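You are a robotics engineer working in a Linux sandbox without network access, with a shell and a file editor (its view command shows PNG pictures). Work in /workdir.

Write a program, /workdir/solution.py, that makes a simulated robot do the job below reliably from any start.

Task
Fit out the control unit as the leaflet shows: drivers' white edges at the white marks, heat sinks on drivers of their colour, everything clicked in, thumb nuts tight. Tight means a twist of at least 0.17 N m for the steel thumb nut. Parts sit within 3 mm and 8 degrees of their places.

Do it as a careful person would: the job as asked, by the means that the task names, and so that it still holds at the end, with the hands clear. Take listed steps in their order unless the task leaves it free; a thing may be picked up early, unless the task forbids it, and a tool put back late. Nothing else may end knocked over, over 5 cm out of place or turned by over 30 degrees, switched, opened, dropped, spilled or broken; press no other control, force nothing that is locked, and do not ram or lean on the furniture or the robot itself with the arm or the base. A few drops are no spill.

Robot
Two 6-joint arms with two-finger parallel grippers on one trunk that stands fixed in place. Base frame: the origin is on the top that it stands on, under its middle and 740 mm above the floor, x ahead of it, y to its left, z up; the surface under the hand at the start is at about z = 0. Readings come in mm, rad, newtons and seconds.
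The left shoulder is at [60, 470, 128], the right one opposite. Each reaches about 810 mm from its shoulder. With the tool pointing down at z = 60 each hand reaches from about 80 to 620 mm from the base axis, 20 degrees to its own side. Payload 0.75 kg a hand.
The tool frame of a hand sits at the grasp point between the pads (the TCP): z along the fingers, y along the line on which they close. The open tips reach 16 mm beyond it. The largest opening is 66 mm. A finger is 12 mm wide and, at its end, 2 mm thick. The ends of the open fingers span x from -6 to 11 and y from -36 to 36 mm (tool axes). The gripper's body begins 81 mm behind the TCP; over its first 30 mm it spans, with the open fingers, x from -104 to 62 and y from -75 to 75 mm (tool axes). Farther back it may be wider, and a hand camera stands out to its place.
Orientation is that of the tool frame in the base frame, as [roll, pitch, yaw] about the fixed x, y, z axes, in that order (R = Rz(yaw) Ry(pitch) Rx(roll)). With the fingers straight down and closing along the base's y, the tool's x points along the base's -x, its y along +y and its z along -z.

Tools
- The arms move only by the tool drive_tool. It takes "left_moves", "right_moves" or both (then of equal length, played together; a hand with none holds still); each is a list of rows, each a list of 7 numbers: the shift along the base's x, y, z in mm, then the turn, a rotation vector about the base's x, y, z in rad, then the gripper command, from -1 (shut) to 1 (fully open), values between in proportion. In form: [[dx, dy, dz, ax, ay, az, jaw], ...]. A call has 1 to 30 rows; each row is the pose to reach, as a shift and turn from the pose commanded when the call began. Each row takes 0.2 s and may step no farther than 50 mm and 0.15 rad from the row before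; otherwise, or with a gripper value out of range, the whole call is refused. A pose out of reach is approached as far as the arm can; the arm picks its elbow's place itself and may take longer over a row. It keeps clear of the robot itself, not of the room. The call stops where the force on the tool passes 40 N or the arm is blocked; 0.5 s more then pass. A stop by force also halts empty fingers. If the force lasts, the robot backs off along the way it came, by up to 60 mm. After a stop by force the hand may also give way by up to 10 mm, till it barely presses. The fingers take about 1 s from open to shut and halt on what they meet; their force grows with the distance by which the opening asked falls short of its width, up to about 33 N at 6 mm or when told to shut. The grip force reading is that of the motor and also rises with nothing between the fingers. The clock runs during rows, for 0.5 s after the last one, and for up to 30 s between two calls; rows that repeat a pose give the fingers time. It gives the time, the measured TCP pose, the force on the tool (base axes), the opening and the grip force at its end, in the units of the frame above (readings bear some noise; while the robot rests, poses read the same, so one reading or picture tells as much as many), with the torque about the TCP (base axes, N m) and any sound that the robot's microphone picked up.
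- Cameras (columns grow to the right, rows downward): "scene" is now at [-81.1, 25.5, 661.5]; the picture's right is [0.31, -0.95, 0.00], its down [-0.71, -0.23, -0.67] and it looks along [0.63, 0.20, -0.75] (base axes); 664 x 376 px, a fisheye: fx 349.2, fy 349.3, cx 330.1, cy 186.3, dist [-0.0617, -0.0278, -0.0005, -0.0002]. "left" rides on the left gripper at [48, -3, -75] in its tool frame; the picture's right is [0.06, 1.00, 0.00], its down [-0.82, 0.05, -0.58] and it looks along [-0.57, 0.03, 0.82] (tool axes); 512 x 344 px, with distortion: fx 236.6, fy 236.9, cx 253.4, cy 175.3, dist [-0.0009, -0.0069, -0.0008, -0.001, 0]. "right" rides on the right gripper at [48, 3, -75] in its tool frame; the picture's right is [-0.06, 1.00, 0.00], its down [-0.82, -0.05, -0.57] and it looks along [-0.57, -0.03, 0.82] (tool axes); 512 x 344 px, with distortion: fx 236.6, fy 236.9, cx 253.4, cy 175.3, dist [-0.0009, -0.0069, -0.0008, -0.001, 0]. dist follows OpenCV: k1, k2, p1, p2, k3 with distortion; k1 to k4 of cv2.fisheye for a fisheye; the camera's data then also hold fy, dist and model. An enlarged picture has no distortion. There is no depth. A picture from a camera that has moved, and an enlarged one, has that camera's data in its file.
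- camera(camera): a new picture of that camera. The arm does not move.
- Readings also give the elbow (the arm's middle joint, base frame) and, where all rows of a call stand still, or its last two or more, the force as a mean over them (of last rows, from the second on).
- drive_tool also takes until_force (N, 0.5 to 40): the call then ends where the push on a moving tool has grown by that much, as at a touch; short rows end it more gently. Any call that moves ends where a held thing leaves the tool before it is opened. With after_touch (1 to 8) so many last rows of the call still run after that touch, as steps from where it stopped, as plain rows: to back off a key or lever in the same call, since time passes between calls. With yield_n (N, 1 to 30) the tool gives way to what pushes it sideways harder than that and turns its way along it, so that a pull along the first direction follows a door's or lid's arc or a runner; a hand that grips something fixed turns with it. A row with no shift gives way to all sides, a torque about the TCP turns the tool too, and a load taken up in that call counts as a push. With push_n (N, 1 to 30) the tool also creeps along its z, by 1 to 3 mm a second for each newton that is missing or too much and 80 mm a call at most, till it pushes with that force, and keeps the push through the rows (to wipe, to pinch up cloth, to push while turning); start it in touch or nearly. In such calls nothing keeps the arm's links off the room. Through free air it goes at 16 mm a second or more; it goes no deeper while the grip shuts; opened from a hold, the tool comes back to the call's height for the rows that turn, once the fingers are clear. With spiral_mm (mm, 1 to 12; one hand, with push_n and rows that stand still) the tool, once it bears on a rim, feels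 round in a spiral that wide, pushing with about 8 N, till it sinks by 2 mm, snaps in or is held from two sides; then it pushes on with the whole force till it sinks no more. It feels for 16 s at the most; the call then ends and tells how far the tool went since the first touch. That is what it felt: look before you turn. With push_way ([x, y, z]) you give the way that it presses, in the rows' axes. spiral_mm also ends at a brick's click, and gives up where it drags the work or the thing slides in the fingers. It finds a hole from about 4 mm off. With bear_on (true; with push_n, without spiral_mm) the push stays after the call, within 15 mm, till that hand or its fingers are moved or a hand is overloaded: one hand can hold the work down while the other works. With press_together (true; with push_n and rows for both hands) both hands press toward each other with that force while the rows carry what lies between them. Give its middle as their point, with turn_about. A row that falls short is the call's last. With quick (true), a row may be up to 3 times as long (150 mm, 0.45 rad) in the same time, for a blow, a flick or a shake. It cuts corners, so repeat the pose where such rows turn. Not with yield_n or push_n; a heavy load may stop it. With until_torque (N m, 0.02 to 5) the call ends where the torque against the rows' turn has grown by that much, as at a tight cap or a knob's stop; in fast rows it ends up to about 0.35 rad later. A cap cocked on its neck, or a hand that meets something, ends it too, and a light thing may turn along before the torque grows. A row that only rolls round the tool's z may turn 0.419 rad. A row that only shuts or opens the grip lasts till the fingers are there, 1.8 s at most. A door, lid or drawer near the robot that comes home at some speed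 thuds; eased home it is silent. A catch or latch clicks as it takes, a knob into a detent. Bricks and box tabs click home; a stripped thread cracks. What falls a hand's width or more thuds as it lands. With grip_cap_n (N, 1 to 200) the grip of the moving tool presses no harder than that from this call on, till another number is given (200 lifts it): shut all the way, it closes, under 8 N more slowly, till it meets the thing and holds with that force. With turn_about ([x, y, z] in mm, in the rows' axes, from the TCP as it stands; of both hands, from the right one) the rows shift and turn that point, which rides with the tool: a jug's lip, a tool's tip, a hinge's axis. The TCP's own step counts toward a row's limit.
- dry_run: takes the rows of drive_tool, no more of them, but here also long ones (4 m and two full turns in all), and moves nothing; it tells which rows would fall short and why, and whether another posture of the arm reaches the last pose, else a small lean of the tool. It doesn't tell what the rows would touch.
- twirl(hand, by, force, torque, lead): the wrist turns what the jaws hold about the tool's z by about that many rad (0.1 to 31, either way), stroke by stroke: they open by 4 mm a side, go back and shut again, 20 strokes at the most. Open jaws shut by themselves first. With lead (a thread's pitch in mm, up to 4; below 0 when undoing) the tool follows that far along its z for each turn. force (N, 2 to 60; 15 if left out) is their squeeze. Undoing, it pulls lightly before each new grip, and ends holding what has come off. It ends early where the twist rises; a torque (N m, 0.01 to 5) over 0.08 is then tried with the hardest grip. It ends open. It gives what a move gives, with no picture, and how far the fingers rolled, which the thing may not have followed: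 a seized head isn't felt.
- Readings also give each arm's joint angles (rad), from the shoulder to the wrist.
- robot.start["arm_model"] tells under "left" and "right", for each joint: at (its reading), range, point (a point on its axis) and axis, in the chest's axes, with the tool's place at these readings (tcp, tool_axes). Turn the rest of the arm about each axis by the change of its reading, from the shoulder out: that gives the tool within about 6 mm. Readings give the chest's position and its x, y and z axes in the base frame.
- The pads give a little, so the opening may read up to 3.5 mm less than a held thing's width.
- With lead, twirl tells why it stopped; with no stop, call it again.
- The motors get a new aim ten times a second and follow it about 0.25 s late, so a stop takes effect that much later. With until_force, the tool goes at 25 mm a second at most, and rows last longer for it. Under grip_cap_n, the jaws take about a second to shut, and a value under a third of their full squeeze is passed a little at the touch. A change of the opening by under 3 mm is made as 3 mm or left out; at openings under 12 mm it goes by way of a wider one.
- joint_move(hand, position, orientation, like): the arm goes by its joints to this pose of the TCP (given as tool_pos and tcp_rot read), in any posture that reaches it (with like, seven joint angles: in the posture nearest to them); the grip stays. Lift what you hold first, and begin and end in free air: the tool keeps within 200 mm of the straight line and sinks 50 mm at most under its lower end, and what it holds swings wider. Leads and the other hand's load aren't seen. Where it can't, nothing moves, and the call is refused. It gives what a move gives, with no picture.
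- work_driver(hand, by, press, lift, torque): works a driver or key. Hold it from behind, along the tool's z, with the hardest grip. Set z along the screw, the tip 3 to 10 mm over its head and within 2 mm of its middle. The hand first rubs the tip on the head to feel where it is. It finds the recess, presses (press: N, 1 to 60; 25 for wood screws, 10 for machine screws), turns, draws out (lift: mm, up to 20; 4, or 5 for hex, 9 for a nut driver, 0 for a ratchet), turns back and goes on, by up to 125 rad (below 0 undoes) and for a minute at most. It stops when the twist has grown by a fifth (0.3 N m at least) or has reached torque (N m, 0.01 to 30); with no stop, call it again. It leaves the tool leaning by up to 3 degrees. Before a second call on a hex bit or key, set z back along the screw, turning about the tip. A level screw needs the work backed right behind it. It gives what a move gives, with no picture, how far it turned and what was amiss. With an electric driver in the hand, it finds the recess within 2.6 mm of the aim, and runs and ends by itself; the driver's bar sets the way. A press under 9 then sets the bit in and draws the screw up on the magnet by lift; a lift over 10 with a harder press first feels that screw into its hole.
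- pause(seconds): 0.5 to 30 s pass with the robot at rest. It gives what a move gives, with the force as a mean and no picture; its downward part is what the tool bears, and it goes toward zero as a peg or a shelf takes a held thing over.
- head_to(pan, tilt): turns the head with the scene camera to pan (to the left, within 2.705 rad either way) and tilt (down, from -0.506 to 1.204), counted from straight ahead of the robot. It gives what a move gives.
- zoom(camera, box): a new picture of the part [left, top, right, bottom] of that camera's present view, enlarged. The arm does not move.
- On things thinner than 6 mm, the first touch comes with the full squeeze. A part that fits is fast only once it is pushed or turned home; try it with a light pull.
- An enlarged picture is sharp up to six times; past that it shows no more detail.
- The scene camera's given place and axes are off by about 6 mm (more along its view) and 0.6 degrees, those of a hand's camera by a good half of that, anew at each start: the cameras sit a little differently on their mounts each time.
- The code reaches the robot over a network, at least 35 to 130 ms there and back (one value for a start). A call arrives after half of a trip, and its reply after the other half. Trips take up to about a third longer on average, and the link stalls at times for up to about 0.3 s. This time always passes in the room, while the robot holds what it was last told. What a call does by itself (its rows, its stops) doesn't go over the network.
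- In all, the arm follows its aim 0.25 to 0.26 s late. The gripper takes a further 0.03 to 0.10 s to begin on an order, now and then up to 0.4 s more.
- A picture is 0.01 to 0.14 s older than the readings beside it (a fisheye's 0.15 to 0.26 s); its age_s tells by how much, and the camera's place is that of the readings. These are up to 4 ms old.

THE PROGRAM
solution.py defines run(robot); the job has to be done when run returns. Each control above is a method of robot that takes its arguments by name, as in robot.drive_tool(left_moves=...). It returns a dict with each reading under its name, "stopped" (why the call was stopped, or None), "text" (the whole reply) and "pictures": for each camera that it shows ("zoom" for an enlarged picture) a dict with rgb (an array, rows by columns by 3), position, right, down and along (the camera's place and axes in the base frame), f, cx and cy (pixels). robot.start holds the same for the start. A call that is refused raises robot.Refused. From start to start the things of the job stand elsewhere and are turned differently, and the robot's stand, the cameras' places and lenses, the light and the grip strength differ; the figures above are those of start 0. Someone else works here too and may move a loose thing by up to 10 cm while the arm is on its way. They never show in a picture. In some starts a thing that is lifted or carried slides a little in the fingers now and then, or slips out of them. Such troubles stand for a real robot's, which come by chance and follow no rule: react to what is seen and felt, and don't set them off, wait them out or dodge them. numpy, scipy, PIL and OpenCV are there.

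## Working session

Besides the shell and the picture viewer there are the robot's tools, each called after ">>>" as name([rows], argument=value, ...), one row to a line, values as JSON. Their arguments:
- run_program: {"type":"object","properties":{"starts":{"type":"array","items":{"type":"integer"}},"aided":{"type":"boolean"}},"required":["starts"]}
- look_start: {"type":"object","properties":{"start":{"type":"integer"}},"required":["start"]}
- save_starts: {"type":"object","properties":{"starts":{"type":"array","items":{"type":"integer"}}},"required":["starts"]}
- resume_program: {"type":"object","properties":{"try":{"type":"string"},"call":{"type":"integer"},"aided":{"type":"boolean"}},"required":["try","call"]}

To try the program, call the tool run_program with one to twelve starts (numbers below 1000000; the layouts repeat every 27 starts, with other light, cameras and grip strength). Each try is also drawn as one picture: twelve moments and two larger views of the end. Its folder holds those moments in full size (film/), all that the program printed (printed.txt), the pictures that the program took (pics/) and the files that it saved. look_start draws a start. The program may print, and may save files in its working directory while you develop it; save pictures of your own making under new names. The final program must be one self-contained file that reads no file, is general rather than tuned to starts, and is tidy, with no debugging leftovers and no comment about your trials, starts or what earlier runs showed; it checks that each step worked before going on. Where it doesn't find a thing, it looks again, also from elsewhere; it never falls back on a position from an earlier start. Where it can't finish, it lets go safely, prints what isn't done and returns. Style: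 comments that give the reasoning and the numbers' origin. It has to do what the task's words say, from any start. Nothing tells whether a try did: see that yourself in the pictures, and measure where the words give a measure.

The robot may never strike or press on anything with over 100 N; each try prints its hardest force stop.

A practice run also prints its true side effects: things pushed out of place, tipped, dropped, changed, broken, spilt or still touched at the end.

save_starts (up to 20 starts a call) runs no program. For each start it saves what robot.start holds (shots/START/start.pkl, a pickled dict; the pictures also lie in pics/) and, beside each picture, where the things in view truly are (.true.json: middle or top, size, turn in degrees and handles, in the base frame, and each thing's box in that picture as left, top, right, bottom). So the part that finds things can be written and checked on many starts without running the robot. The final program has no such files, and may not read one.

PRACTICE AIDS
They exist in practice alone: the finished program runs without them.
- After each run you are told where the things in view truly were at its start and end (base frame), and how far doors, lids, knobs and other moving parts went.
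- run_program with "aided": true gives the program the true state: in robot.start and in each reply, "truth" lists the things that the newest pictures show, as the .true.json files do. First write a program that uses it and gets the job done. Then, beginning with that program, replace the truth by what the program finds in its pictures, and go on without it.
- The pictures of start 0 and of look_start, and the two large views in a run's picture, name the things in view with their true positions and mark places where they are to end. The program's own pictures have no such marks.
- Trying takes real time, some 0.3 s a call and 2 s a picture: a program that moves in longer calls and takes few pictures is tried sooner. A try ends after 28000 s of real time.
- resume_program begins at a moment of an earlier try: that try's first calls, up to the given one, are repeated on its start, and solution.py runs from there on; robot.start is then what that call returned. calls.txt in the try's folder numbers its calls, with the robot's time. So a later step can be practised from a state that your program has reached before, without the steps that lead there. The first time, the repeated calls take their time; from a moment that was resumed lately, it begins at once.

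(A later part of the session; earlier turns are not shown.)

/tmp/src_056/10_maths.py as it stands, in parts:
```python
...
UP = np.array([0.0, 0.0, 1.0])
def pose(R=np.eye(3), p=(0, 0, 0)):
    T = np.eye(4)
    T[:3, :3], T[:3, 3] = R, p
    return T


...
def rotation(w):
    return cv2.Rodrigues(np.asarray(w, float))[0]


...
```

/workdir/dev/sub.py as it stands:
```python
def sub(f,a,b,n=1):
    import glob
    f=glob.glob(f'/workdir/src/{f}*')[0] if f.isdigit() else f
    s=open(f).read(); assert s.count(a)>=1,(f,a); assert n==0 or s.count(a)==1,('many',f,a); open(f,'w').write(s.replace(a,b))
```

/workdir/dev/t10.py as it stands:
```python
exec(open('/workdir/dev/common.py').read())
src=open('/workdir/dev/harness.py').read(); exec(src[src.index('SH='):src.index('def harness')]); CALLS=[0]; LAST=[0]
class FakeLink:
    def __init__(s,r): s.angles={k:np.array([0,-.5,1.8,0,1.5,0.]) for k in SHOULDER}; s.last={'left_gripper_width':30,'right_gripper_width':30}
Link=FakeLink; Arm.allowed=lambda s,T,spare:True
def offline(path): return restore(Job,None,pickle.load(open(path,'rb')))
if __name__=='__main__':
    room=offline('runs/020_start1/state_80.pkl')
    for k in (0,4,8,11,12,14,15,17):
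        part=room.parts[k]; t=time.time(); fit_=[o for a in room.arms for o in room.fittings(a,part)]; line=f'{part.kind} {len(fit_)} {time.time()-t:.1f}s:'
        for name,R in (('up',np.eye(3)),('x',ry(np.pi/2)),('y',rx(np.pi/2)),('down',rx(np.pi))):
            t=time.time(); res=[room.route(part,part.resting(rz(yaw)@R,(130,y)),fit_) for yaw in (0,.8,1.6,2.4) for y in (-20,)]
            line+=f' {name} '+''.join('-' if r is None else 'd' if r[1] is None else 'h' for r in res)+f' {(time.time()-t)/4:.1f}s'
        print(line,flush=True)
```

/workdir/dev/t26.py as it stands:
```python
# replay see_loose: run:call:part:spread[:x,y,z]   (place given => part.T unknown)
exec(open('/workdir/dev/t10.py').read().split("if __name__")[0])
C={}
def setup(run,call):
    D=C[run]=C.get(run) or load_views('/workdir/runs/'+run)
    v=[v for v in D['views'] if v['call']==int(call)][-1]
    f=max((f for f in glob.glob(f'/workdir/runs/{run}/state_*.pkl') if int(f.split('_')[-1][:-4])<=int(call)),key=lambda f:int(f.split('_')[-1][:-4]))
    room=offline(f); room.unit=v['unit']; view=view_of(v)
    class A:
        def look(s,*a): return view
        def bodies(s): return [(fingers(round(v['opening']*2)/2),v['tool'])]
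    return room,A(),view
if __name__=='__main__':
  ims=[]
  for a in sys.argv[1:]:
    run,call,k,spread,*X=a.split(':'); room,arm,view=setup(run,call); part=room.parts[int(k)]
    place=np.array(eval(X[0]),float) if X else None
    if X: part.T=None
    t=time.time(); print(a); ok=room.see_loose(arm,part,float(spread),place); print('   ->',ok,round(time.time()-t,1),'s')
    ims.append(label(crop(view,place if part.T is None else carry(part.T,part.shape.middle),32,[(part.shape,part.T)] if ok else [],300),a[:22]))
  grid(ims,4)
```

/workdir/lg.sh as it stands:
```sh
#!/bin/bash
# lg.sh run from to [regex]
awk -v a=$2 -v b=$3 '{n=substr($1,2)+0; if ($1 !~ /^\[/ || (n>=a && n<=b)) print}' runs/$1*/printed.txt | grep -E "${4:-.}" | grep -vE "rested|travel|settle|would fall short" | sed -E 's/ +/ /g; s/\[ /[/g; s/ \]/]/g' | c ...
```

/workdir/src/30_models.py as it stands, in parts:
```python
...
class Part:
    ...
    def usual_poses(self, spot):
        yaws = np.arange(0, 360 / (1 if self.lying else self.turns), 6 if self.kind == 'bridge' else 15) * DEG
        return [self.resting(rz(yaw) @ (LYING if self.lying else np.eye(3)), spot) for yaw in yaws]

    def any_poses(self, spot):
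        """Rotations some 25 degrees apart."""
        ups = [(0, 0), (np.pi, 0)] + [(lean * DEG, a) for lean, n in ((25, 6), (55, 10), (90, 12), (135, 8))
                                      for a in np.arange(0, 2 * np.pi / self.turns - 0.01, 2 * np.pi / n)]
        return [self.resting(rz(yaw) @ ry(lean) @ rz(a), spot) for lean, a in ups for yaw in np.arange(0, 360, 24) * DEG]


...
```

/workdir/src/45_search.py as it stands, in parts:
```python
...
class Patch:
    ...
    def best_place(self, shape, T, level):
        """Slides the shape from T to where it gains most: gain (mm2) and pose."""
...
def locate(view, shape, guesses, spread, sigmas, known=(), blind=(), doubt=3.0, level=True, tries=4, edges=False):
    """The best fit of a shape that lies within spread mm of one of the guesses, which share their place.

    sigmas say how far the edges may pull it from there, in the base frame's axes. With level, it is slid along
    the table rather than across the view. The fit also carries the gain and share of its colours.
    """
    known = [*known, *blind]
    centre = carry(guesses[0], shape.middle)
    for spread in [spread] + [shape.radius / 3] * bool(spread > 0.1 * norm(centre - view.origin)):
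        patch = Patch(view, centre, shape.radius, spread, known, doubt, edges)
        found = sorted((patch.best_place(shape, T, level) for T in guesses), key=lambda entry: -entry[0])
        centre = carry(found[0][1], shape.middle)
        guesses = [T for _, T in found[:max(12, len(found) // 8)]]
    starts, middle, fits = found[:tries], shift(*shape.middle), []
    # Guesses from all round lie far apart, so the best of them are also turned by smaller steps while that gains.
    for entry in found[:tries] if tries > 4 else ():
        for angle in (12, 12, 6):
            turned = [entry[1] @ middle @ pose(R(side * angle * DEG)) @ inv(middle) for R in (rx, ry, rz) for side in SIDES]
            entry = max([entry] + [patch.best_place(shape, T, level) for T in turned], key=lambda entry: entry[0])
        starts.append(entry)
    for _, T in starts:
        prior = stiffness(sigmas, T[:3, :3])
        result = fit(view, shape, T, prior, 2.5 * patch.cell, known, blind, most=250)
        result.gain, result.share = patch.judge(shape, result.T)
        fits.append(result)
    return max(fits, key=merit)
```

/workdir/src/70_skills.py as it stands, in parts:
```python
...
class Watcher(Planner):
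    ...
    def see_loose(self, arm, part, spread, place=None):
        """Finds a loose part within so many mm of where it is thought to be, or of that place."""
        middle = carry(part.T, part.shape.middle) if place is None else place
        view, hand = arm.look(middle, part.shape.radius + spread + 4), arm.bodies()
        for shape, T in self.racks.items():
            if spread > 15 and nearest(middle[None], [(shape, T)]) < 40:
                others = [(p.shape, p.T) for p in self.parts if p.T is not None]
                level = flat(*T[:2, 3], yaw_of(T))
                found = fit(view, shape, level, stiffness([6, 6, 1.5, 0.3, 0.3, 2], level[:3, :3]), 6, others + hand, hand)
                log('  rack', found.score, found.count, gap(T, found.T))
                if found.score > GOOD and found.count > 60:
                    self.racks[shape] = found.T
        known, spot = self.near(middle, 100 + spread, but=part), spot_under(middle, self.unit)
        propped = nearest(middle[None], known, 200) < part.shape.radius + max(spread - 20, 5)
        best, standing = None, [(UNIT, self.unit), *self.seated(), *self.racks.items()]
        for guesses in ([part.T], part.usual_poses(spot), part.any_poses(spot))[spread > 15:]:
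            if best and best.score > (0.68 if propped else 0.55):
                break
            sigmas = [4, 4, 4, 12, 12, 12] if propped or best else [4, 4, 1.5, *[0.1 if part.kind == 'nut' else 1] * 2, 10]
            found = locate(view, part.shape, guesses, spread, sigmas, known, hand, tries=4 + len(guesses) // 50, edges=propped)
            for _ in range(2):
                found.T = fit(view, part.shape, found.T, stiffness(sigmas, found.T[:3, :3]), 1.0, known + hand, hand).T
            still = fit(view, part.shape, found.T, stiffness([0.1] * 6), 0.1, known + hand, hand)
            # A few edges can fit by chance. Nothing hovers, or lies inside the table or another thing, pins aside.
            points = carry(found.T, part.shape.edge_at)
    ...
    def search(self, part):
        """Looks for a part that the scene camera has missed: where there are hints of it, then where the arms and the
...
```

```bash
cd /workdir; python - <<'E'
exec(open('dev/sub.py').read())
sub('45','''        starts.append(entry)
''','''        # Most things come to rest on a face.
        axis = max(np.vstack([entry[1][:3, :3].T, -entry[1][:3, :3].T]), key=lambda axis: axis[2])
        starts += [entry, patch.best_place(shape, pose(rotation(np.cross(axis, UP))) @ entry[1], level)]
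''')
sub('70','''        for guesses in ([part.T], part.usual_poses(spot), part.any_poses(spot))[spread > 15:]:
''','''        own, others = [] if part.T is None else [[part.T]], [part.usual_poses(spot), part.any_poses(spot)]
        for guesses in others + own if spread > 15 else own + others:
''')
sub('70',"others = [(p.shape, p.T) for p in self.parts if p.T is not None]\n                level","loose = [(p.shape, p.T) for p in self.parts if p.T is not None]\n                level")
sub('70',"6, others + hand, hand)","6, loose + hand, hand)")
E
grep -n "^UP\|^def rotation" -A2 src/10_maths.py; rm -f m.png; python dev/t26.py 056_start7:{355,440,444,453}:3:25:345,72,48  2>&1 | head -30;  W=170 ./lg.sh 056_start1 1400 2000 '^\[' | grep -E 'TROUBLE|HEARD|STOP|PLAN|nut height|twists|CHECK|held nut|ASIDE' | head -70
```

```text
15:UP = np.array([0.0, 0.0, 1.0])
16-
17-
--
55:def rotation(w):
56-    return cv2.Rodrigues(np.asarray(w, float))[0]
57-
056_start7:355:3:25:345,72,48
  see purple driver 24 0.41 0.58 [345.446  72.508  45.622] moved [ 0.446  0.508 -2.378] tilt 14.6
  see purple driver 570 0.71 1.01 [345.371  71.825  48.705] moved [ 0.371 -0.175  0.705] tilt 0.1
   -> True 4.9 s
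056_start7:440:3:25:345,72,48
  see purple driver 24 0.48 0.58 [346.351  72.853  40.929] moved [ 1.351  0.853 -7.071] tilt 10.65
  see purple driver 570 0.43 0.91 [345.364  72.434  55.79 ] moved [0.364 0.434 7.79 ] tilt 24.29
   -> True 5.0 s
056_start7:444:3:25:345,72,48
  see purple driver 24 0.46 0.61 [346.331  72.137  40.446] moved [ 1.331  0.137 -7.554] tilt 6.57
  see purple driver 570 0.42 0.96 [345.534  72.481  53.764] moved [0.534 0.481 5.764] tilt 22.96
   -> True 5.1 s
056_start7:453:3:25:345,72,48
  see purple driver 24 0.39 0.62 [348.412  73.816  50.876] moved [3.412 1.816 2.876] tilt 8.33
  see purple driver 570 0.75 1.01 [345.425  71.988  49.059] moved [ 0.425 -0.012  1.059] tilt 0.85
   -> True 5.2 s
[1426] CHECKPOINT orange bridge
[1426] PLAN steel nut 2 right 1 0.0 0.12 right 0.0 4.98
[1445] held nut 0.74 240 [0. -0.05 -2. 0. 0. 0.]
[1445] ASIDE steel nut [145. -0. 0.]
[1449] held nut 0.72 241 [0.02 -0.05 -2.06 0. 0. 0.]
[1453] PLAN steel nut 3 left 1 0.0 5.15 left 0.0 0.36
[1474] held nut 0.57 245 [-0.02 0.03 -0.54 -0. -0. 0.]
[1478] held nut 0.58 240 [0. -0.06 -0.55 0. 0. 0.]
[1506] nut height 0.07 [0.07 -0. 1.34 -0. 0. -0.]
[1506] TROUBLE the steel nut is not on its stud
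[1525] PLAN steel nut 2 right 1 0.0 0.09 right 0.0 4.97
[1545] held nut 0.62 234 [-0.01 -0.03 -1.54 0. 0. 0.]
[1545] ASIDE steel nut [145. 0. 0.]
[1548] held nut 0.6 235 [-0.01 -0.01 -1.47 0. -0. 0.]
[1552] PLAN steel nut 3 left 1 0.0 5.28 left 0.0 0.01
[1574] held nut 0.38 256 [0.01 -0.04 4.34 0. 0. 0.]
[1578] held nut 0.47 248 [0.03 -0.02 4.76 0. 0. 0.]
[1582] held nut 0.48 249 [0.03 -0.03 4.67 0. 0. 0.]
[1611] STOPPED drive_tool stopped in row 3 (left hand): the torque grew by the amount asked; the commanded pose is now the measured one
[1618] twists [0.06 0.03 0.05 0.04 0.06 0.04] 1.58
[1622] nut height 0.55 [0.15 -0.09 4.81 -0. 0. -0.]
[1626] nut height 0.65 [0.35 0.09 5.63 -0. 0. -0.]
[1628] nut height 0.56 [-0.05 0.25 4.77 -0. -0. 0.]
[1641] STOPPED drive_tool stopped in row 12 (left hand): the torque grew by the amount asked; the commanded pose is now the measured one
[1648] twists [0.1 0.07 0.04 0.02 0.02 0.05] 0.28
[1652] nut height 0.75 [0.09 -0.18 4.29 0. -0. 0.]
[1656] nut height 0.6 [0.35 0.05 4.63 0. 0. 0.]
[1658] nut height 0.56 [0.01 0.21 3.57 -0. 0. -0.]
[1697] STOPPED drive_tool stopped in row 17 (left hand): the torque grew by the amount asked; the commanded pose is now the measured one
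[1704] STOPPED drive_tool stopped in row 1 (left hand): the held thing left the tool; the commanded pose is now the measured one
[1704] TROUBLE stopped in row 1 (left hand): the held thing left the tool; the commanded pose is now the measured one
[1711] nut height 0.65 [0.34 0.05 0.57 -0. 0. -0.]
[1713] nut height 0.54 [0.36 -0.05 0.49 0. 0. -0.]
[1720] STOPPED drive_tool stopped in row 2 (left hand): the torque grew by the amount asked; the commanded pose is now the measured one
[1724] twists [0.25 0.13 0.25] 2.27
[1728] nut height 0.64 [0.13 0. 0.62 -0. 0. 0.]
[1729] CHECKPOINT steel nut
[1729] PLAN steel nut 2 left 1 50.0 57.07 left 50.0 55.81
[1745] held nut 0.73 239 [-0. -0. 0.24 -0. 0. 0.]
[1745] ASIDE steel nut [145. 0. 0.]
[1750] held nut 0.58 239 [-0.02 -0. 0.16 -0. -0. -0.]
[1754] PLAN steel nut 3 right 1 0.0 5.33 right 0.0 0.02
[1773] held nut 0.65 248 [0.01 -0.05 1.36 0. 0. -0.]
[1776] held nut 0.67 242 [0.01 -0.02 1.55 0. 0. 0.]
[1807] nut height 0.1 [0.01 0.01 0.07 -0. 0. -0.]
[1807] TROUBLE the steel nut is not on its stud
[1813] TROUBLE the right arm has fallen short
```

```bash
cd /workdir; W=150 ./lg.sh 056_start1 1474 1507 '^\[' | head -40; echo; W=150 ./lg.sh 056_start1 1572 1660 '^\[' | grep -v ' unit ' | head -60;  echo; W=150 ./lg.sh 056_start1 1773 1830 '^\[' | head -40
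```

```text
[1474] held nut 0.57 245 [-0.02 0.03 -0.54 -0. -0. 0.]
[1475] miss [1.32 -0.7 -0. -2.84 -2.28 -0.77] 45.01
[1477] trim [2.37 -1.85 4.12]
[1478] unit 0.82 260 [0.24 0.02 0.42 0.13 0.03 -0.07] z -0.29
[1478] held nut 0.58 240 [0. -0.06 -0.55 0. 0. 0.]
[1478] miss [0.34 -0.03 -0. 0.01 -0.13 0.29] 6.62
[1478] trim [-8.65 6.11 4.02]
[1479] trim [-7.29 -8.39 5.72]
[1480] trim [-4.43 -2.61 1.73]
[1481] trim [1.21 1.85 1.78]
[1482] trim [1.46 -1.6 1.55]
[1484] height [2.44 0.49 10.23 0.48 -1.05 0.06] [-7.2, 7.0, 5.2]
[1485] height [1.2 0.05 6.51 0.28 -1.05 0.19] [-9.6, 10.9, 1.4]
[1487] trim [5.19 2.1 3.8]
[1488] trim [2.37 1.34 3.98]
[1489] trim [-0.31 1.83 1.75]
[1490] trim [-2.96 5.83 2.68]
[1491] trim [-1.62 -0.09 3.03]
[1493] height [0.7 -2.18 9.67 -0.17 -1.01 0.26] [-3.9, 4.6, 5.4]
[1494] height [0.86 -2.49 9.64 -0.45 -1.21 0.24] [-7.7, 8.8, 4.3]
[1495] height [-3.6 -7.91 5.44 -1.34 -1.35 0.78] [9.1, -7.5, 16.3]
[1498] stroke 1.49 [-12.63 -11.92] 2.19 22.3
[1506] unit 0.44 605 [0.82 -1.48 0.65 -0.11 0.12 0.59] z 0.36
[1506] nut height 0.07 [0.07 -0. 1.34 -0. 0. -0.]
[1506] TROUBLE the steel nut is not on its stud

[1574] held nut 0.38 256 [0.01 -0.04 4.34 0. 0. 0.]
[1575] miss [-3.95 -1.14 0. -0.1 4. -0.75] 38.66
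[1577] trim [-1.54 -3.13 -4.09]
[1578] held nut 0.47 248 [0.03 -0.02 4.76 0. 0. 0.]
[1578] miss [-1.81 0.97 -0.01 0.19 0.21 -0.29] 7.99
[1578] miss [-1.81 0.97 -0.01 0.19 0.21 -0.29] 7.99
[1578] trim [-5.07 -8.16 -5.66]
[1579] trim [-9.25 -6.36 -6.07]
[1580] trim [-2.64 -2.48 -5.29]
[1581] trim [0.51 -0.79 -5.43]
[1582] held nut 0.48 249 [0.03 -0.03 4.67 0. 0. 0.]
[1582] miss [-0.18 -0.43 0. -0.54 -0.44 -0.33] 13.05
[1582] trim [1.13 -12.77 -5.63]
[1583] trim [-0.16 -0.48 -5.6]
[1584] height [4.05 0.81 13.43 -0.24 -1.52 -0.3] [-1.4, 1.7, 10.0]
[1585] height [4.33 0.79 13.41 -0.26 -1.29 -0.3] [-11.0, 12.7, 4.1]
[1586] trim [-0.23 22.54 -5.29]
[1587] trim [-2.03 -1.48 -5.48]
[1588] trim [-1.43 -1.26 -6.38]
[1589] height [-1.32 0.41 12.53 -0.38 0.43 -0.35] [-12.5, 15.2, 4.1]
[1590] height [-1.59 0.36 10.09 -0.41 0.94 -0.35] [-11.5, 14.0, 0.9]
[1593] stroke 8.77 [0.33 -2.2] 2.2 22.8
[1599] stroke 13.53 [-0.95 -1.92] 2.2 22.8
[1611] STOPPED drive_tool stopped in row 3 (left hand): the torque grew by the amount asked; the commanded pose is now the measured one
[1618] twists [0.06 0.03 0.05 0.04 0.06 0.04] 1.58
[1622] nut height 0.55 [0.15 -0.09 4.81 -0. 0. -0.]
[1626] nut height 0.65 [0.35 0.09 5.63 -0. 0. -0.]
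[1628] nut height 0.56 [-0.05 0.25 4.77 -0. -0. 0.]
[1628] trim [-0.44 -5.26 1.63]
[1629] trim [-8.68 0.8 3.51]
[1630] trim [-1.98 -0.75 3.5]
[1635] stroke 6.98 [-1.32 -1.11] 2.2 23.0
[1641] STOPPED drive_tool stopped in row 12 (left hand): the torque grew by the amount asked; the commanded pose is now the measured one
[1648] twists [0.1 0.07 0.04 0.02 0.02 0.05] 0.28
[1652] nut height 0.75 [0.09 -0.18 4.29 0. -0. 0.]
[1656] nut height 0.6 [0.35 0.05 4.63 0. 0. 0.]
[1658] nut height 0.56 [0.01 0.21 3.57 -0. 0. -0.]
[1658] trim [-5.46 1.4 -4.56]
[1659] trim [-3.76 -2.98 -4.66]
[1660] trim [-1.81 0.49 -4.69]

[1773] held nut 0.65 248 [0.01 -0.05 1.36 0. 0. -0.]
[1774] miss [-0.38 1.79 -0. -0.54 4.14 0.15] 45.55
[1775] trim [2.58 2.24 -0.83]
[1776] unit 0.67 614 [-0.71 0.16 0.03 0.14 0.1 0.1] z -0.5
[1776] held nut 0.67 242 [0.01 -0.02 1.55 0. 0. 0.]
[1776] miss [0.31 0.07 0. -0.06 -0.25 -0.13] 6.21
[1776] trim [-1.08 -10.18 -2.07]
[1777] trim [-6.01 -3.69 0.31]
[1778] trim [-1.55 -4.17 0.22]
[1779] trim [0.62 0.68 2.3]
[1780] height [4.42 -0.06 9.65 -0.41 -0.95 0.47] [-4.6, -14.1, 2.9]
[1781] height [6.65 0.17 9.6 -0.39 -1.12 0.52] [-4.8, -14.3, 3.5]
[1782] trim [0.17 43.58 14.15]
[1783] trim [1.76 3.25 14.36]
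[1784] trim [0.87 2.47 14.62]
[1785] trim [0.74 -2.34 14.36]
[1786] trim [-2.5 2.81 14.34]
[1788] height [2.01 -0.41 9.22 -0.68 1.22 0.99] [-5.6, -15.4, 2.8]
[1789] height [2.84 -0.36 8.87 -0.71 1.62 0.99] [-5.3, -16.8, 4.1]
[1790] height [6.3 0.72 7.82 -0.43 1.07 1.19] [-2.5, -8.9, 5.8]
[1793] stroke 5.22 [-9.26 -3.23] 2.19 22.8
[1807] unit 0.54 278 [0.99 -2.46 0.31 0.08 -0.07 -1.51] z -0.19
[1807] nut height 0.1 [0.01 0.01 0.07 -0. 0. -0.]
[1807] TROUBLE the steel nut is not on its stud
[1813] TEXT ['of reach, approached as far as the arm can: row 1 (row 1: the arm is stretched; short by 5.0 mm and 0.017 rad)']
[1813] TROUBLE the right arm has fallen short
```

```bash
cd /workdir; sed -n 1,182p src/50_arm.py
```

```text
# ------------------------------------------------------------------ the arms
# The links are those of robot.start['arm_model']: waist, shoulder, elbow and a wrist whose three axes meet.

SHOULDER = {'left': np.array([59.7, 470, 128.1]), 'right': np.array([59.7, -470, 128.1])}
JOINT_SIGNS = {'left': np.array([-1, 1, 1, -1, 1, -1]), 'right': np.ones(6)}
UPPER_ARM, FOREARM, HAND, ELBOW_BEND = 305.94, 300.0, 200.0, 0.1974
# The joints' ranges less a margin; the elbow and the wrist also stay away from their straight positions.
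LOWEST = np.array([-2.9, -1.7, 0.34, -2.9, 0.35, -2.9])
HIGHEST = np.array([2.9, 1.17, 2.95, 2.9, 2.1, 2.9])
# On the way it may use a part of that margin.
ENDS = LOWEST - [0.1, 0.08, 0.1, 0.1, 0.2, 0.1], HIGHEST + [0.1, 0.03, 0.12, 0.1, 0.07, 0.1]
# A joint sticks until its aim has moved by up to this much (rad), as seen in sweeps back and forth.
STICKING = np.array([0.012, 0.055, 0.028, 0.022, 0.018, 0.014])
# By so much the places scatter where it comes to rest on the same move.
SCATTER = np.array([0.002, 0.005, 0.007, 0.003, 0.005, 0.003])
# The joints' stiffness in N mm per rad.
SPRINGS = np.array([43, 265, 227, 10.4, 37, 10.4]) * 1e3
# Swung to and fro by these angles, a wrist joint ends within 2 mrad of its aim; else it moves in jumps of 5 to 12.
SHAKE = np.array([18, -14, 11, -9, 7, -5, 3, 0, 0]) / 1000
SHOULDER_JOINT, ROLL_JOINT = np.eye(6)[[1, 5]]
REACH = 604.0
DOWN = np.diag([-1.0, 1.0, -1.0])


def forward(side, q):
    upper, fore = rz(q[0]) @ ry(q[1] + ELBOW_BEND), rz(q[0]) @ ry(q[1] + q[2])
    R = fore @ rz(q[3]) @ ry(q[4]) @ rz(q[5])
    return pose(R, SHOULDER[side] + UPPER_ARM * upper[:, 2] + FOREARM * fore[:, 2] + HAND * R[:, 2])


def inverse(side, T):
    """Joint angles with the elbow up; for a pose that is too far, those of the arm stretched toward it."""
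    wrist = T[:3, 3] - HAND * T[:3, 2] - SHOULDER[side]
    bend = np.arccos(np.clip((wrist @ wrist - UPPER_ARM ** 2 - FOREARM ** 2) / (2 * UPPER_ARM * FOREARM), -1, 1))
    waist, elbow = np.arctan2(wrist[1], wrist[0]), bend + ELBOW_BEND
    shoulder = (np.arctan2(np.hypot(*wrist[:2]), wrist[2]) - ELBOW_BEND
                - np.arctan2(FOREARM * np.sin(bend), UPPER_ARM + FOREARM * np.cos(bend)))
    M = (rz(waist) @ ry(shoulder + elbow)).T @ T[:3, :3]
    return np.array([waist, shoulder, elbow, np.arctan2(M[1, 2], M[0, 2]), np.arccos(np.clip(M[2, 2], -1, 1)),
                     np.arctan2(M[2, 1], -M[2, 0])])


def droop(q):
    """How far the motors must aim beyond the joints to bear the arm's weight (fitted to rests in 32 postures)."""
    fore = ry(q[1] + q[2])
    wrist = fore @ rz(q[3])
    pull = np.cross(UP, (wrist @ ry(q[4]))[:, 2])
    shoulder = 2.8 - 20 * np.sin(q[1] + ELBOW_BEND) - 17.6 * np.sin(q[1] + q[2]) - 3 * pull[1]
    return np.array([0, shoulder, -4.7, -8.4 * pull @ fore[:, 2], -4 * pull @ wrist[:, 1], 0]) / 1000


def friction(q):
    """How far each joint trails its aim for its friction, which at the shoulder grows with the load."""
    return np.array([2.3, 8.3 - 460 * droop(q)[1], 7.7, 2.5, 4.0, 2.4]) / 1000


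def slack(q):
    """How far the tightest joint is from the end of its usable range."""
    return float(np.minimum(q - LOWEST, HIGHEST - q).min())


def picture_pose(picture):
    U, _, V = np.linalg.svd(np.array([picture['right'], picture['down'], picture['along']]).T)
    return pose(U @ V, picture['position'])


def swung(T, target, way, point):
    """The tool's pose T, turned about way like the target and swung about the wrist till that point of it lies on the
    line that runs along way through its place at the target. A millimetre leans it by just a quarter of a degree."""
    wrist, turn = carry(T, (0, 0, -HAND)), rotvec(target @ inv(T)) @ way
    lever = carry(T, point) - wrist
    miss = carry(target, point) - carry(T, point) - turn * np.cross(way, lever)
    return shift(*wrist) @ pose(rotation(turn * way + np.cross(way, miss) / (lever @ way))) @ shift(*-wrist) @ T


class Trouble(Exception):
    """A step did not come out as it should."""


class Stopped(Trouble):
    """The robot ended a move early."""


class Lost(Trouble):
    """A thing is not where it was thought to be."""


class Link:
    """The robot's controls and its newest readings."""

    def __init__(self, robot):
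        self.robot, self.angles, self.sounds = robot, {}, []
        self.take(robot.start)

    def take(self, reply):
        self.last = reply
        self.sounds += [reply['heard']] if reply.get('heard') else []
        for side in SHOULDER:
            q = np.array(reply[f'{side}_joint angles'])[[0, 1, 3, 4, 5, 6]] * JOINT_SIGNS[side]
            # The place of the TCP is read more finely than the joints' angles that it comes from.
            change = wrap(inverse(side, pose(forward(side, q)[:3, :3], reply[f'{side}_tool_pos'])) - q)
            self.angles[side] = q + change * (np.abs(change).max() < 0.03)
        return reply

    def snapped(self, since):
        return any('snap' in sound or 'click' in sound for sound in self.sounds[since:])

    def do(self, control, **arguments):
        return self.take(getattr(self.robot, control)(**arguments))

    def zoom(self, camera, box):
        return self.robot.zoom(camera=camera, box=[round(float(b), 1) for b in box])['pictures']['zoom']


class Arm:
    """One arm. Poses are the true ones of its fingers: the readings, corrected by the calibration."""

    def __init__(self, link, side, lens):
        self.link, self.side, self.lens = link, side, lens
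        self.base, self.offsets, self.flange = EYE, np.zeros(6), EYE
        self.sights = []                        # joint angles, the unit's pose in the tool frame, and its true pose
        self.mount = self.eye = inv(forward(side, self.q)) @ picture_pose(lens)     # the camera as told, and as it is
        self.tint = View(lens, EYE).tint
        self.aim, self.jaw = self.q, 1.0
        self.lead = np.zeros(6)                 # the way that each joint has turned last
        self.rests = 0                          # how often it has rested since the robot last shifted its aim
        self.bias = np.zeros(6)                 # what its friction has lately needed beyond the usual
        self.held = self.grasp = None           # the part between the fingers
        self.taken = self.grip = None           # its pose in the tool frame: when it was taken, and when last seen

    def reading(self, name):
        return self.link.last[f'{self.side}_{name}']

    @property
    def q(self):
        return self.link.angles[self.side]

    @property
    def opening(self):
        return self.reading('gripper_width')

    @property
    def T(self):
        return self.place(self.q)

    def place(self, q):
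        return self.base @ forward(self.side, q + self.offsets) @ self.flange

    def solve(self, T):
        q = inverse(self.side, inv(self.base) @ T @ inv(self.flange)) - self.offsets
        return np.r_[q[:5], wrap(q[5])]

    def within_reach(self, T):
        """The pose T, drawn level toward the shoulder by as much as it lies out of reach."""
        wrist = carry(inv(self.base) @ T @ inv(self.flange), (0, 0, -HAND)) - SHOULDER[self.side]
        excess = norm(wrist[:2]) - np.sqrt(max(REACH ** 2 - wrist[2] ** 2, 0))
        return shift(*(-max(excess, 0) * unit(wrist[:2]))) @ T

    def calibrate(self):
        """Fits the place of its base, its joints' offsets and its flange to the sights."""
        spreads = np.array([8, 8, 3, 0.01, 0.01, 0.02] + [0.05] * 6 + [1, 1, 1.5, 0.003, 0.003, 0.003])
        foot, weights, x = shift(*SHOULDER[self.side][:2]), np.ones(len(self.sights)), np.zeros(18)

        def misses(x):
            base, self.offsets, flange = (x * spreads).reshape(3, 6)
            self.base, self.flange = foot @ step(base) @ inv(foot), step(flange)
            return np.array([gap(true, self.place(q) @ seen) for q, seen, true in self.sights]) / [0.3, 0.3, 0.3, 0.002, 0.002, 0.0012]

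        for _ in range(3):
            x = least_squares(lambda x: np.r_[x, (misses(x) * weights[:, None]).ravel()], x, method='lm', ftol=1e-4, diff_step=None).x
            weights = 1 / np.sqrt(1 + (misses(x) ** 2).mean(1) / 2)
        log('  calibrate', np.sqrt((misses(x) ** 2).mean(0)), (x * spreads / np.r_[1, 1, 1, [DEG] * 9, 1, 1, 1, [DEG] * 3]))

    def hold(self, part, grasp, grip):
        """Notes a part between the fingers, which centre it and line it up with their pads."""
        closing, grip = grip[:3, grasp.axis], grip.copy()
        if part.kind != 'nut':
            grip[:3, :3] = rotation(np.cross(closing, [0, np.sign(closing[1]), 0])) @ grip[:3, :3]
        grip[1, 3] -= carry(grip, part.shape.middle)[1]
        self.held, self.grasp, self.taken, self.grip, part.T = part, grasp, grip, grip, None
```

```bash
cd /workdir; sed -n 208,360p src/50_arm.py
```

```text
    def allowed(self, T, spare):
        """The robot keeps the hand well away from the arm's own base, and only it knows just how far."""
        inward = SHOULDER[self.side][:2] - carry(T, TIP)[:2]
        if norm(inward) > 215:
            return True
        way = np.linspace(self.aim, self.solve(shift(*-60 * unit(inward), 130) @ T), 9)[1:]
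        way = [*way, self.solve(shift(*spare * unit(inward)) @ T)]
        short = self.link.robot.dry_run(**self.rows(way)).get(f'{self.side} hand would fall short', '')
        return str(len(way)) not in short.split('(')[0]

    def follow(self, aims, **options):
        """Moves the aim through these joint angles, a row each, or more where a step is too long."""
        path, aims = [], np.clip(aims, *ENDS)
        for start, end in zip([self.aim, *aims], aims):
            n = 1
            while True:
                poses = [forward(self.side, start + (end - start) * k / n) for k in range(n + 1)]
                steps = np.array([gap(A, B) for A, B in zip(poses, poses[1:])])
                turn = 0.135 if np.abs(end - start)[:5].max() > 1e-9 else 0.3        # a mere roll may be faster
                if np.linalg.norm(steps[:, :3], axis=1).max() < 44 and np.linalg.norm(steps[:, 3:], axis=1).max() < turn:
                    break
                n += 1 + n // 4
            path += [start + (end - start) * k / n for k in range(1, n + 1)]
            self.lead = np.clip(self.lead + (end - start) / friction(end), -1, 1)
        # 20 rows turn by less than half a turn, so that their rotation vectors stay unambiguous.
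        for first in range(0, len(path), 20):
            reply = self.link.do('drive_tool', **self.rows(path[first:first + 20]), **options)
            self.aim = path[first:first + 20][-1]
            behind = np.abs(self.aim - self.q).max()
            short = 'short by' in reply['text'] or behind > 0.4
            if short or reply['stopped'] or 'now the measured one' in reply['text'] or 'push_n' in options:
                self.aim, self.lead, self.rests, self.bias = self.q, np.zeros(6), 0, np.zeros(6)
            self.check(reply)
            if short and behind > 0.1:
                raise Stopped(f'the {self.side} arm has fallen short')
        return reply

    def check(self, reply):
        # The thinnest part, a fuse, keeps the fingers more than 3 mm apart.
        if self.held and self.jaw == -1 and (self.opening < 1.5 or 'left the tool' in (reply['stopped'] or '')):
            part, self.held = self.held, None
            part.hints = [carry(self.T @ self.grip, part.shape.middle)]
            raise Trouble(f'the {part.name} has slipped out of the {self.side} hand')
        if reply['stopped']:
            raise Stopped(reply['stopped'])

    def rested(self):
        """Rows count from the robot's own aim, which stops and falling short shift unseen. At rest in free air
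        the joints tell where it is, but for where they happen to stick: so it is the mean of all the rests that
        counts, and what is left of each is put down to friction."""
        error, self.rests = self.aim - self.q - self.lead * friction(self.q), self.rests + 1
        change = error - np.clip(0.6 * error, -SCATTER, SCATTER)
        log('      rested', error * 1000, self.rests, self.bias * 1000)
        self.aim, self.bias = self.aim - change, (self.bias + change) * (1 - 1 / self.rests)

    def relax(self):
        """Ends any push or pull, and stays where it is."""
        self.follow([self.q] * 2)
        self.lead = np.zeros(6)

    def open_to(self, width, **options):
        self.jaw = float(np.clip(width / 33 - 1, -1, 1))
        return self.follow([self.aim] * 2, **options)

    def roll_to(self, angle, **options):
        return self.follow([np.r_[self.aim[:5], angle]], **options)

    def come_in(self, target, way, back=25.0):
        """Arrives at the target along the direction way, from so many mm back, with every joint last moved as it
        moves on that way. Then the joints' friction holds the hand off its aim by the same amount each time,
        and the hand goes straight on when the aim does."""
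        goal = self.solve(target)
        start, before = (goal + wrap(self.solve(self.within_reach(shift(*-way * d) @ target)) - goal) for d in (back, 6))
        turning = np.where(goal - before < -1e-3, -1, 1)
        aim = goal + turning * friction(goal)
        wound = aim - turning * np.maximum(turning * (goal - start), 1.3 * STICKING)
        self.follow([aim + start - goal, wound, wound, *(wound + (aim - wound) * k for k in (0.4, 0.7, 0.9, 1, 1, 1))])
        self.rested()

    def settle(self, target, way):
        """Comes in until the wrist can do the rest."""
        for _ in range(3):
            self.come_in(target, way)
            miss = carry(self.T, TIP) - carry(target, TIP)
            log('    settle', miss, rotvec(self.T @ inv(target)) / DEG)
            if norm(np.cross(miss, way)) < 2.0 and norm(miss) < 4.0 and norm(gap(self.T, target)[3:]) < 1.0 * DEG:
                break

    def steer(self, target, way, point, advance):
        """Goes on along way by so many mm, and onto the target's line."""
        start = swung(self.T, target, way, point)
        self.glide([shift(*way * d) @ start for d in np.linspace(0, advance, int(advance / 4) + 2)[1:]])

    def trim(self, target, way, point, reach, fine=0.35, drop=0.0):
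        """Swings a point of the tool onto the target's line, till no wrist joint puts it off by more than fine mm,
        nor what reaches so far out from the tool's axis. With drop, this is to hold after a dip by that much."""
        level = carry(self.T, point)[2] - drop
        for _ in range(5):
            q = self.dipped(self.q, point, level if drop else None)
            change = wrap(self.solve(swung(self.place(q), target, way, point)) - q)
            wrong = np.abs(change) * [0, 0, 0, HAND * np.sin(q[4]), HAND, reach] > fine
            log('    trim', change[3:] * 1000)
            if not wrong.any():
                break
            aim = np.where(wrong, self.q + change, self.aim)
            self.follow([aim + wrong * angle for angle in SHAKE])
            self.aim, self.lead = aim + 0.6 * wrong * (self.q - aim), self.lead * ~wrong

    def dipped(self, q, point, level):
        """The joint angles q with the shoulder turned till that point of the tool is at that level."""
        for _ in range(3 if level is not None else 0):
            here, on = (carry(self.place(q + SHOULDER_JOINT * angle), point)[2] for angle in (0, 1e-3))
            q = q + SHOULDER_JOINT * 1e-3 * (level - here) / (on - here)
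        return q

    def dip(self, point, drop, force, others=None):
        """Lowers a point of the tool by drop mm, and on till it bears with that force or a few mm more. Only the
        shoulder turns, and the others aim where they are: they stay stuck, so the way is a known arc without their jumps."""
        at, lead = carry(self.T, point), SHOULDER_JOINT * (-1 if drop < 0 and not force else 1)
        aim = self.dipped(self.q, point, at[2] - drop) + lead * (friction(self.q) + self.leaning(-UP * force, at))
        start, aim = (np.where(SHOULDER_JOINT, shoulder, self.q if others is None else others) for shoulder in (self.aim, aim))
        self.follow([*np.linspace(start, aim, int(abs(drop) / 3) + 3)[1:], aim])
        self.lead = lead

    def rock(self, point, force):
        """Presses down with that point of the tool, while the wrist pushes it round in a circle and twists it to and
        fro. Sideways it takes some 0.3 of the push to move a pin down a funnel; more would slide the unit."""
        at, ramp = carry(self.T, point), (0.5, 1, 1, 1, 1, 1, 1, 1, 0.7, 0.3)
        pressing = self.q + SHOULDER_JOINT * friction(self.q) + self.leaning(-UP * force, at)
        self.follow([pressing] + [pressing + share * (self.leaning(0.3 * force * rz(1.05 * k)[:, 0], at) + ROLL_JOINT * 0.02 * np.sin(1.7 * k))
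                                  for k, share in enumerate(ramp)] + [pressing])

    def leaning(self, force, point):
        """By how much the aim must go beyond the joints for that point of the hand to press with that force (N)."""
        local = carry(inv(self.T), point)
        slopes = np.array([carry(self.place(self.q + 1e-4 * axis), local) - point for axis in np.eye(6)]) / 1e-4
        return slopes @ force / SPRINGS

    def glide(self, poses, **options):
        """Goes on from where the hand is through these poses. A joint that turns back is first given its slack."""
        q, lead, half, aims = self.q, self.lead, friction(self.q), []
        sag = self.aim - q - lead * half
        for T in poses:
            new = q + wrap(self.solve(self.within_reach(T)) - q)
            turned = np.where(np.abs(new - q) > 0.0012, np.sign(new - q), lead)
            if (turned * lead < 0).any():
                aims.append(q + sag + turned * half)
            q, lead = new, turned
            aims.append(q + sag + lead * half)
        reply = self.follow([*aims, aims[-1]], **options)
        self.lead = lead
        return reply
```

```bash
cd /workdir; python - <<'E'
import glob,re
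for f in sorted(glob.glob('runs/05[0-6]*/printed.txt')):
    L=open(f).read().split('\n'); on=False; out=[]
    for l in L:
        if 'held nut' in l: on=True; hn=l.split('held nut')[1].split(); side=None
        if on and 'PLAN' in l: on=False
        if on and '  height' in l:
            v=[float(x) for x in re.search(r'height \[([^\]]*)\]',l).group(1).split()]; out.append(f'({v[0]:.1f},{v[1]:.1f},{v[2]:.1f})')
        if on and 'trim' in l and out and out[-1]!='|': out.append('|')
        if on and ('stroke' in l or 'TROUBLE' in l or 'twists' in l):
            print(f.split('/')[1][:12],l.split()[0],'held',hn[0],re.sub(r'[\[\]]',' ',' '.join(hn[2:])).split()[2],*out); out=[]; on=False
E
grep -n "STUD_TOP\b.*=\|NUT_TOP.*=\|def nut_solids" -A3 src/30_models.py | head -20
```

```text
050_start12 [1222] held 0.63 0.39 (0.5,0.9,7.1) (0.5,0.9,7.1) (0.5,0.9,7.1) (0.5,0.9,7.1)
050_start12 [1356] held 0.62 -1.18 (-0.4,-0.1,6.5) (-0.4,-0.1,6.5) (-0.4,-0.1,6.5) (-0.4,-0.1,6.5)
050_start3 [1082] held 0.37 -2.68 (-0.9,-0.2,9.4) (-0.9,-0.3,9.3) (-1.0,-0.3,9.3) (-0.1,-3.1,6.5)
050_start3 [1281] held 0.62 2.1 (0.1,0.1,6.9) (0.1,0.1,6.9) (0.1,0.1,6.9) (0.1,0.1,6.9)
050_start5 [1259] held 0.7 -1.24
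050_start5 [1300] held 0.73 0.57 (-0.6,0.5,8.5) (-0.3,0.4,6.9) (-0.3,0.4,6.9) (-0.3,0.4,6.9)
050_start5 [1408] held 0.67 2.23
050_start5 [1451] held 0.66 0.48 (1.0,-0.7,6.6) (1.0,-0.7,6.6) (1.0,-0.7,6.6) (1.0,-0.7,6.6)
055_start5 [1127] held 0.62 4.06 (3.0,0.8,10.4) (3.1,1.2,10.4) (3.1,1.2,10.4) | (-0.2,0.5,7.5) (-0.2,0.5,7.5) (-0.2,0.5,7.5)
055_start5 [1221] held 0.62 2.61
055_start5 [1241] held 0.62 2.63 (2.4,-0.1,11.1) (2.4,-0.3,11.1) (2.4,-0.3,11.1) | (-0.2,0.0,10.3) (-0.2,0.1,10.2) (-0.4,0.2,7.1)
056_start0 [830] held 0.65 -0.21 (4.4,-0.5,9.5) (4.9,-0.6,9.6) | (1.6,-0.3,6.5) (1.6,-0.3,6.5)
056_start0 [975] held 0.68 -0.19 (0.7,-0.1,6.8) (0.7,-0.1,6.8) | (0.3,-0.3,6.8) (0.4,-0.3,6.8) (0.5,-0.2,6.5) | (1.1,0.1,6.7) (1.1,0.0,6.7) (1.3,0.1,6.5) | (-1.2,-0.3,9.7) (-1.2,-0.4,9.7) (1.1,0.1,6.4)
056_start1 [1498] held 0.58 -0.55 (2.4,0.5,10.2) (1.2,0.1,6.5) | (0.7,-2.2,9.7) (0.9,-2.5,9.6) (-3.6,-7.9,5.4)
056_start1 [1593] held 0.48 4.67 (4.0,0.8,13.4) (4.3,0.8,13.4) | (-1.3,0.4,12.5) (-1.6,0.4,10.1)
056_start1 [1793] held 0.67 1.55 (4.4,-0.1,9.7) (6.7,0.2,9.6) | (2.0,-0.4,9.2) (2.8,-0.4,8.9) (6.3,0.7,7.8)
056_start2 [1422] held 0.54 5.28 (2.6,-0.6,12.1) (2.6,-0.6,12.0) | (-0.7,-1.0,11.9) (-0.7,-1.2,11.8) (0.5,0.8,8.1)
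056_start2 [1587] held 0.65 -0.38 (2.7,-0.2,10.5) (2.7,-0.3,10.5) | (0.2,0.1,7.5) (0.2,0.1,7.5)
056_start4 [992] held 0.67 2.72 (1.9,-0.1,9.4) (1.4,-0.1,6.9) | (-0.8,-0.1,9.8) (-0.5,-0.1,9.5) (0.0,-0.4,6.2)
056_start6 [1214] held 0.64 -2.02 (0.7,0.1,5.2) (0.7,0.1,5.2) | (-0.6,-0.2,7.3) (-1.4,0.2,5.2) (-4.8,-1.4,1.8)
056_start6 [1393] held 0.62 2.49 (1.0,0.1,9.8) (0.9,0.1,9.5) | (0.1,0.8,9.6) (0.0,0.7,9.5) (0.1,0.6,6.3)
056_start7 [1472] held 0.66 2.79 (2.3,0.1,9.0) (2.1,0.1,9.0) | (0.5,0.3,6.1) (0.5,0.3,6.1)
056_start7 [1599] held 0.65 3.9 (2.3,-0.3,10.6) (2.3,-0.3,10.6) | (-0.4,-0.8,7.2) (-0.4,-0.8,7.2)
056_start8 [1513] held 0.57 3.85 (2.3,-0.1,9.8) (2.3,-0.1,9.8) | (-0.7,-0.2,12.9) (-0.9,-0.2,12.8) (1.6,0.4,9.7)
056_start8 [1651] held 0.69 -3.51 (2.4,0.4,8.3) (2.2,0.4,8.3) | (0.3,1.0,7.4) (0.1,0.9,4.9)
056_start9 [966] held 0.24 -4.05
056_start9 [1016] held 0.31 1.96 (2.2,0.2,8.2) (2.4,0.2,8.2) | (0.1,0.3,8.1) (0.1,0.2,8.1) (-1.1,0.9,4.3)
056_start9 [1110] held 0.64 -1.33 (2.4,0.1,10.2) (2.4,0.1,10.2) | (0.0,-0.1,7.2) (0.0,-0.1,7.2)
6:PCB_TOP, POST_TOP, STUD_TOP = 42.2, 76.2, 94.0
7-BACK_ROW, FRONT_ROW, POST_X = 22.0, -30.0, 95.0
8-# The leaflet's order, from the unit's -x end.
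9-DRIVER_X = {'red': -54.0, 'green': -18.0, 'blue': 18.0, 'purple': 54.0}
--
14:CHIP_TOP, CHIP_Y, BRIDGE_TOP, NUT_TOP = 7.4, 1.5, 8.8, 13.0
15-SIDES = (-1, 1)
16-
17-
--
78:def nut_solids(colour):
79-    """Its polished sides mirror the mat."""
80:    return [disc(0, 0, 23.2, (12, NUT_TOP + 0.02), colour, decal=True), disc(0, 0, 23.1, (4.5, 12.5), 'mat'),
81:            disc(0, 0, 13.5, (0, 5), 'mat', 12), disc(0, 0, 6.55, (12, NUT_TOP + 0.04), 'hole', 16, decal=True)]
82-
83-
84-def fan_solids(colour):
```

```bash
cd /workdir; W=130 ./lg.sh 056_start6 1200 1290 '^\[' | grep -vE 'trim|rested' | head -40; W=130 ./lg.sh 056_start1 1590 1730 '^\[' | grep -E 'stroke|twist|STOP' | head -40
```

```text
[1201] unit 0.64 663 [0.09 -0.13 0.19 0.01 0.01 -0.02] z -0.31
[1201] held nut 0.64 238 [0. -0.04 -2.02 0. 0. 0.]
[1201] miss [-0.45 0.18 -0. 0.28 0.25 0.22] 20.22
[1203] height [0.72 0.1 5.24 0.14 -0.54 0.21] [-4.3, -14.9, -0.6]
[1204] height [0.74 0.1 5.23 0.13 -0.6 0.21] [0.9, 5.1, 12.6]
[1209] height [-0.64 -0.2 7.35 0.05 -1.46 0.15] [2.7, 9.7, 8.6]
[1210] height [-1.41 0.23 5.15 0.06 -1.4 0.03] [4.2, 13.3, 15.2]
[1211] height [-4.79 -1.35 1.8 0.17 -0.72 -0.2] [-1.4, -4.7, 7.7]
[1214] stroke 6.09 [-1.7 -0.16] 2.2 22.9
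[1220] stroke 2.78 [-4.98 -6.95] 2.2 22.9
[1229] stroke 1.07 [-4.55 -5.45] 2.2 22.9
[1237] stroke 0.78 [-5.1 -6.07] 2.2 22.9
[1245] stroke 2.47 [-4.65 -5.76] 2.2 22.9
[1253] stroke 2.19 [-4.94 -6.54] 2.19 22.9
[1262] stroke 3.46 [-5. -5.77] 2.2 22.7
[1272] stroke 4.36 [-4.91 -5.48] 2.2 22.7
[1280] STOPPED drive_tool stopped in row 12 (right hand): the torque grew by the amount asked; the commanded pose is now the measu
[1287] twists [0.15 0.18 0.2 0.14 0.15 0.18] 0.62
[1593] stroke 8.77 [0.33 -2.2] 2.2 22.8
[1599] stroke 13.53 [-0.95 -1.92] 2.2 22.8
[1611] STOPPED drive_tool stopped in row 3 (left hand): the torque grew by the amount asked; the commanded pose is now the measure
[1618] twists [0.06 0.03 0.05 0.04 0.06 0.04] 1.58
[1635] stroke 6.98 [-1.32 -1.11] 2.2 23.0
[1641] STOPPED drive_tool stopped in row 12 (left hand): the torque grew by the amount asked; the commanded pose is now the measur
[1648] twists [0.1 0.07 0.04 0.02 0.02 0.05] 0.28
[1665] stroke 3.5 [0.3 -0.65] 2.19 23.0
[1672] stroke 7.71 [0.11 -0.52] 2.2 23.0
[1678] stroke 3.29 [0.05 -0.5] 2.2 23.0
[1685] stroke 9.26 [-0.42 -0.71] 2.2 23.0
[1691] stroke 7.34 [-0.81 -0.79] 2.2 22.8
[1697] STOPPED drive_tool stopped in row 17 (left hand): the torque grew by the amount asked; the commanded pose is now the measur
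[1704] STOPPED drive_tool stopped in row 1 (left hand): the held thing left the tool; the commanded pose is now the measured one
[1720] STOPPED drive_tool stopped in row 2 (left hand): the torque grew by the amount asked; the commanded pose is now the measure
[1724] twists [0.25 0.13 0.25] 2.27
```

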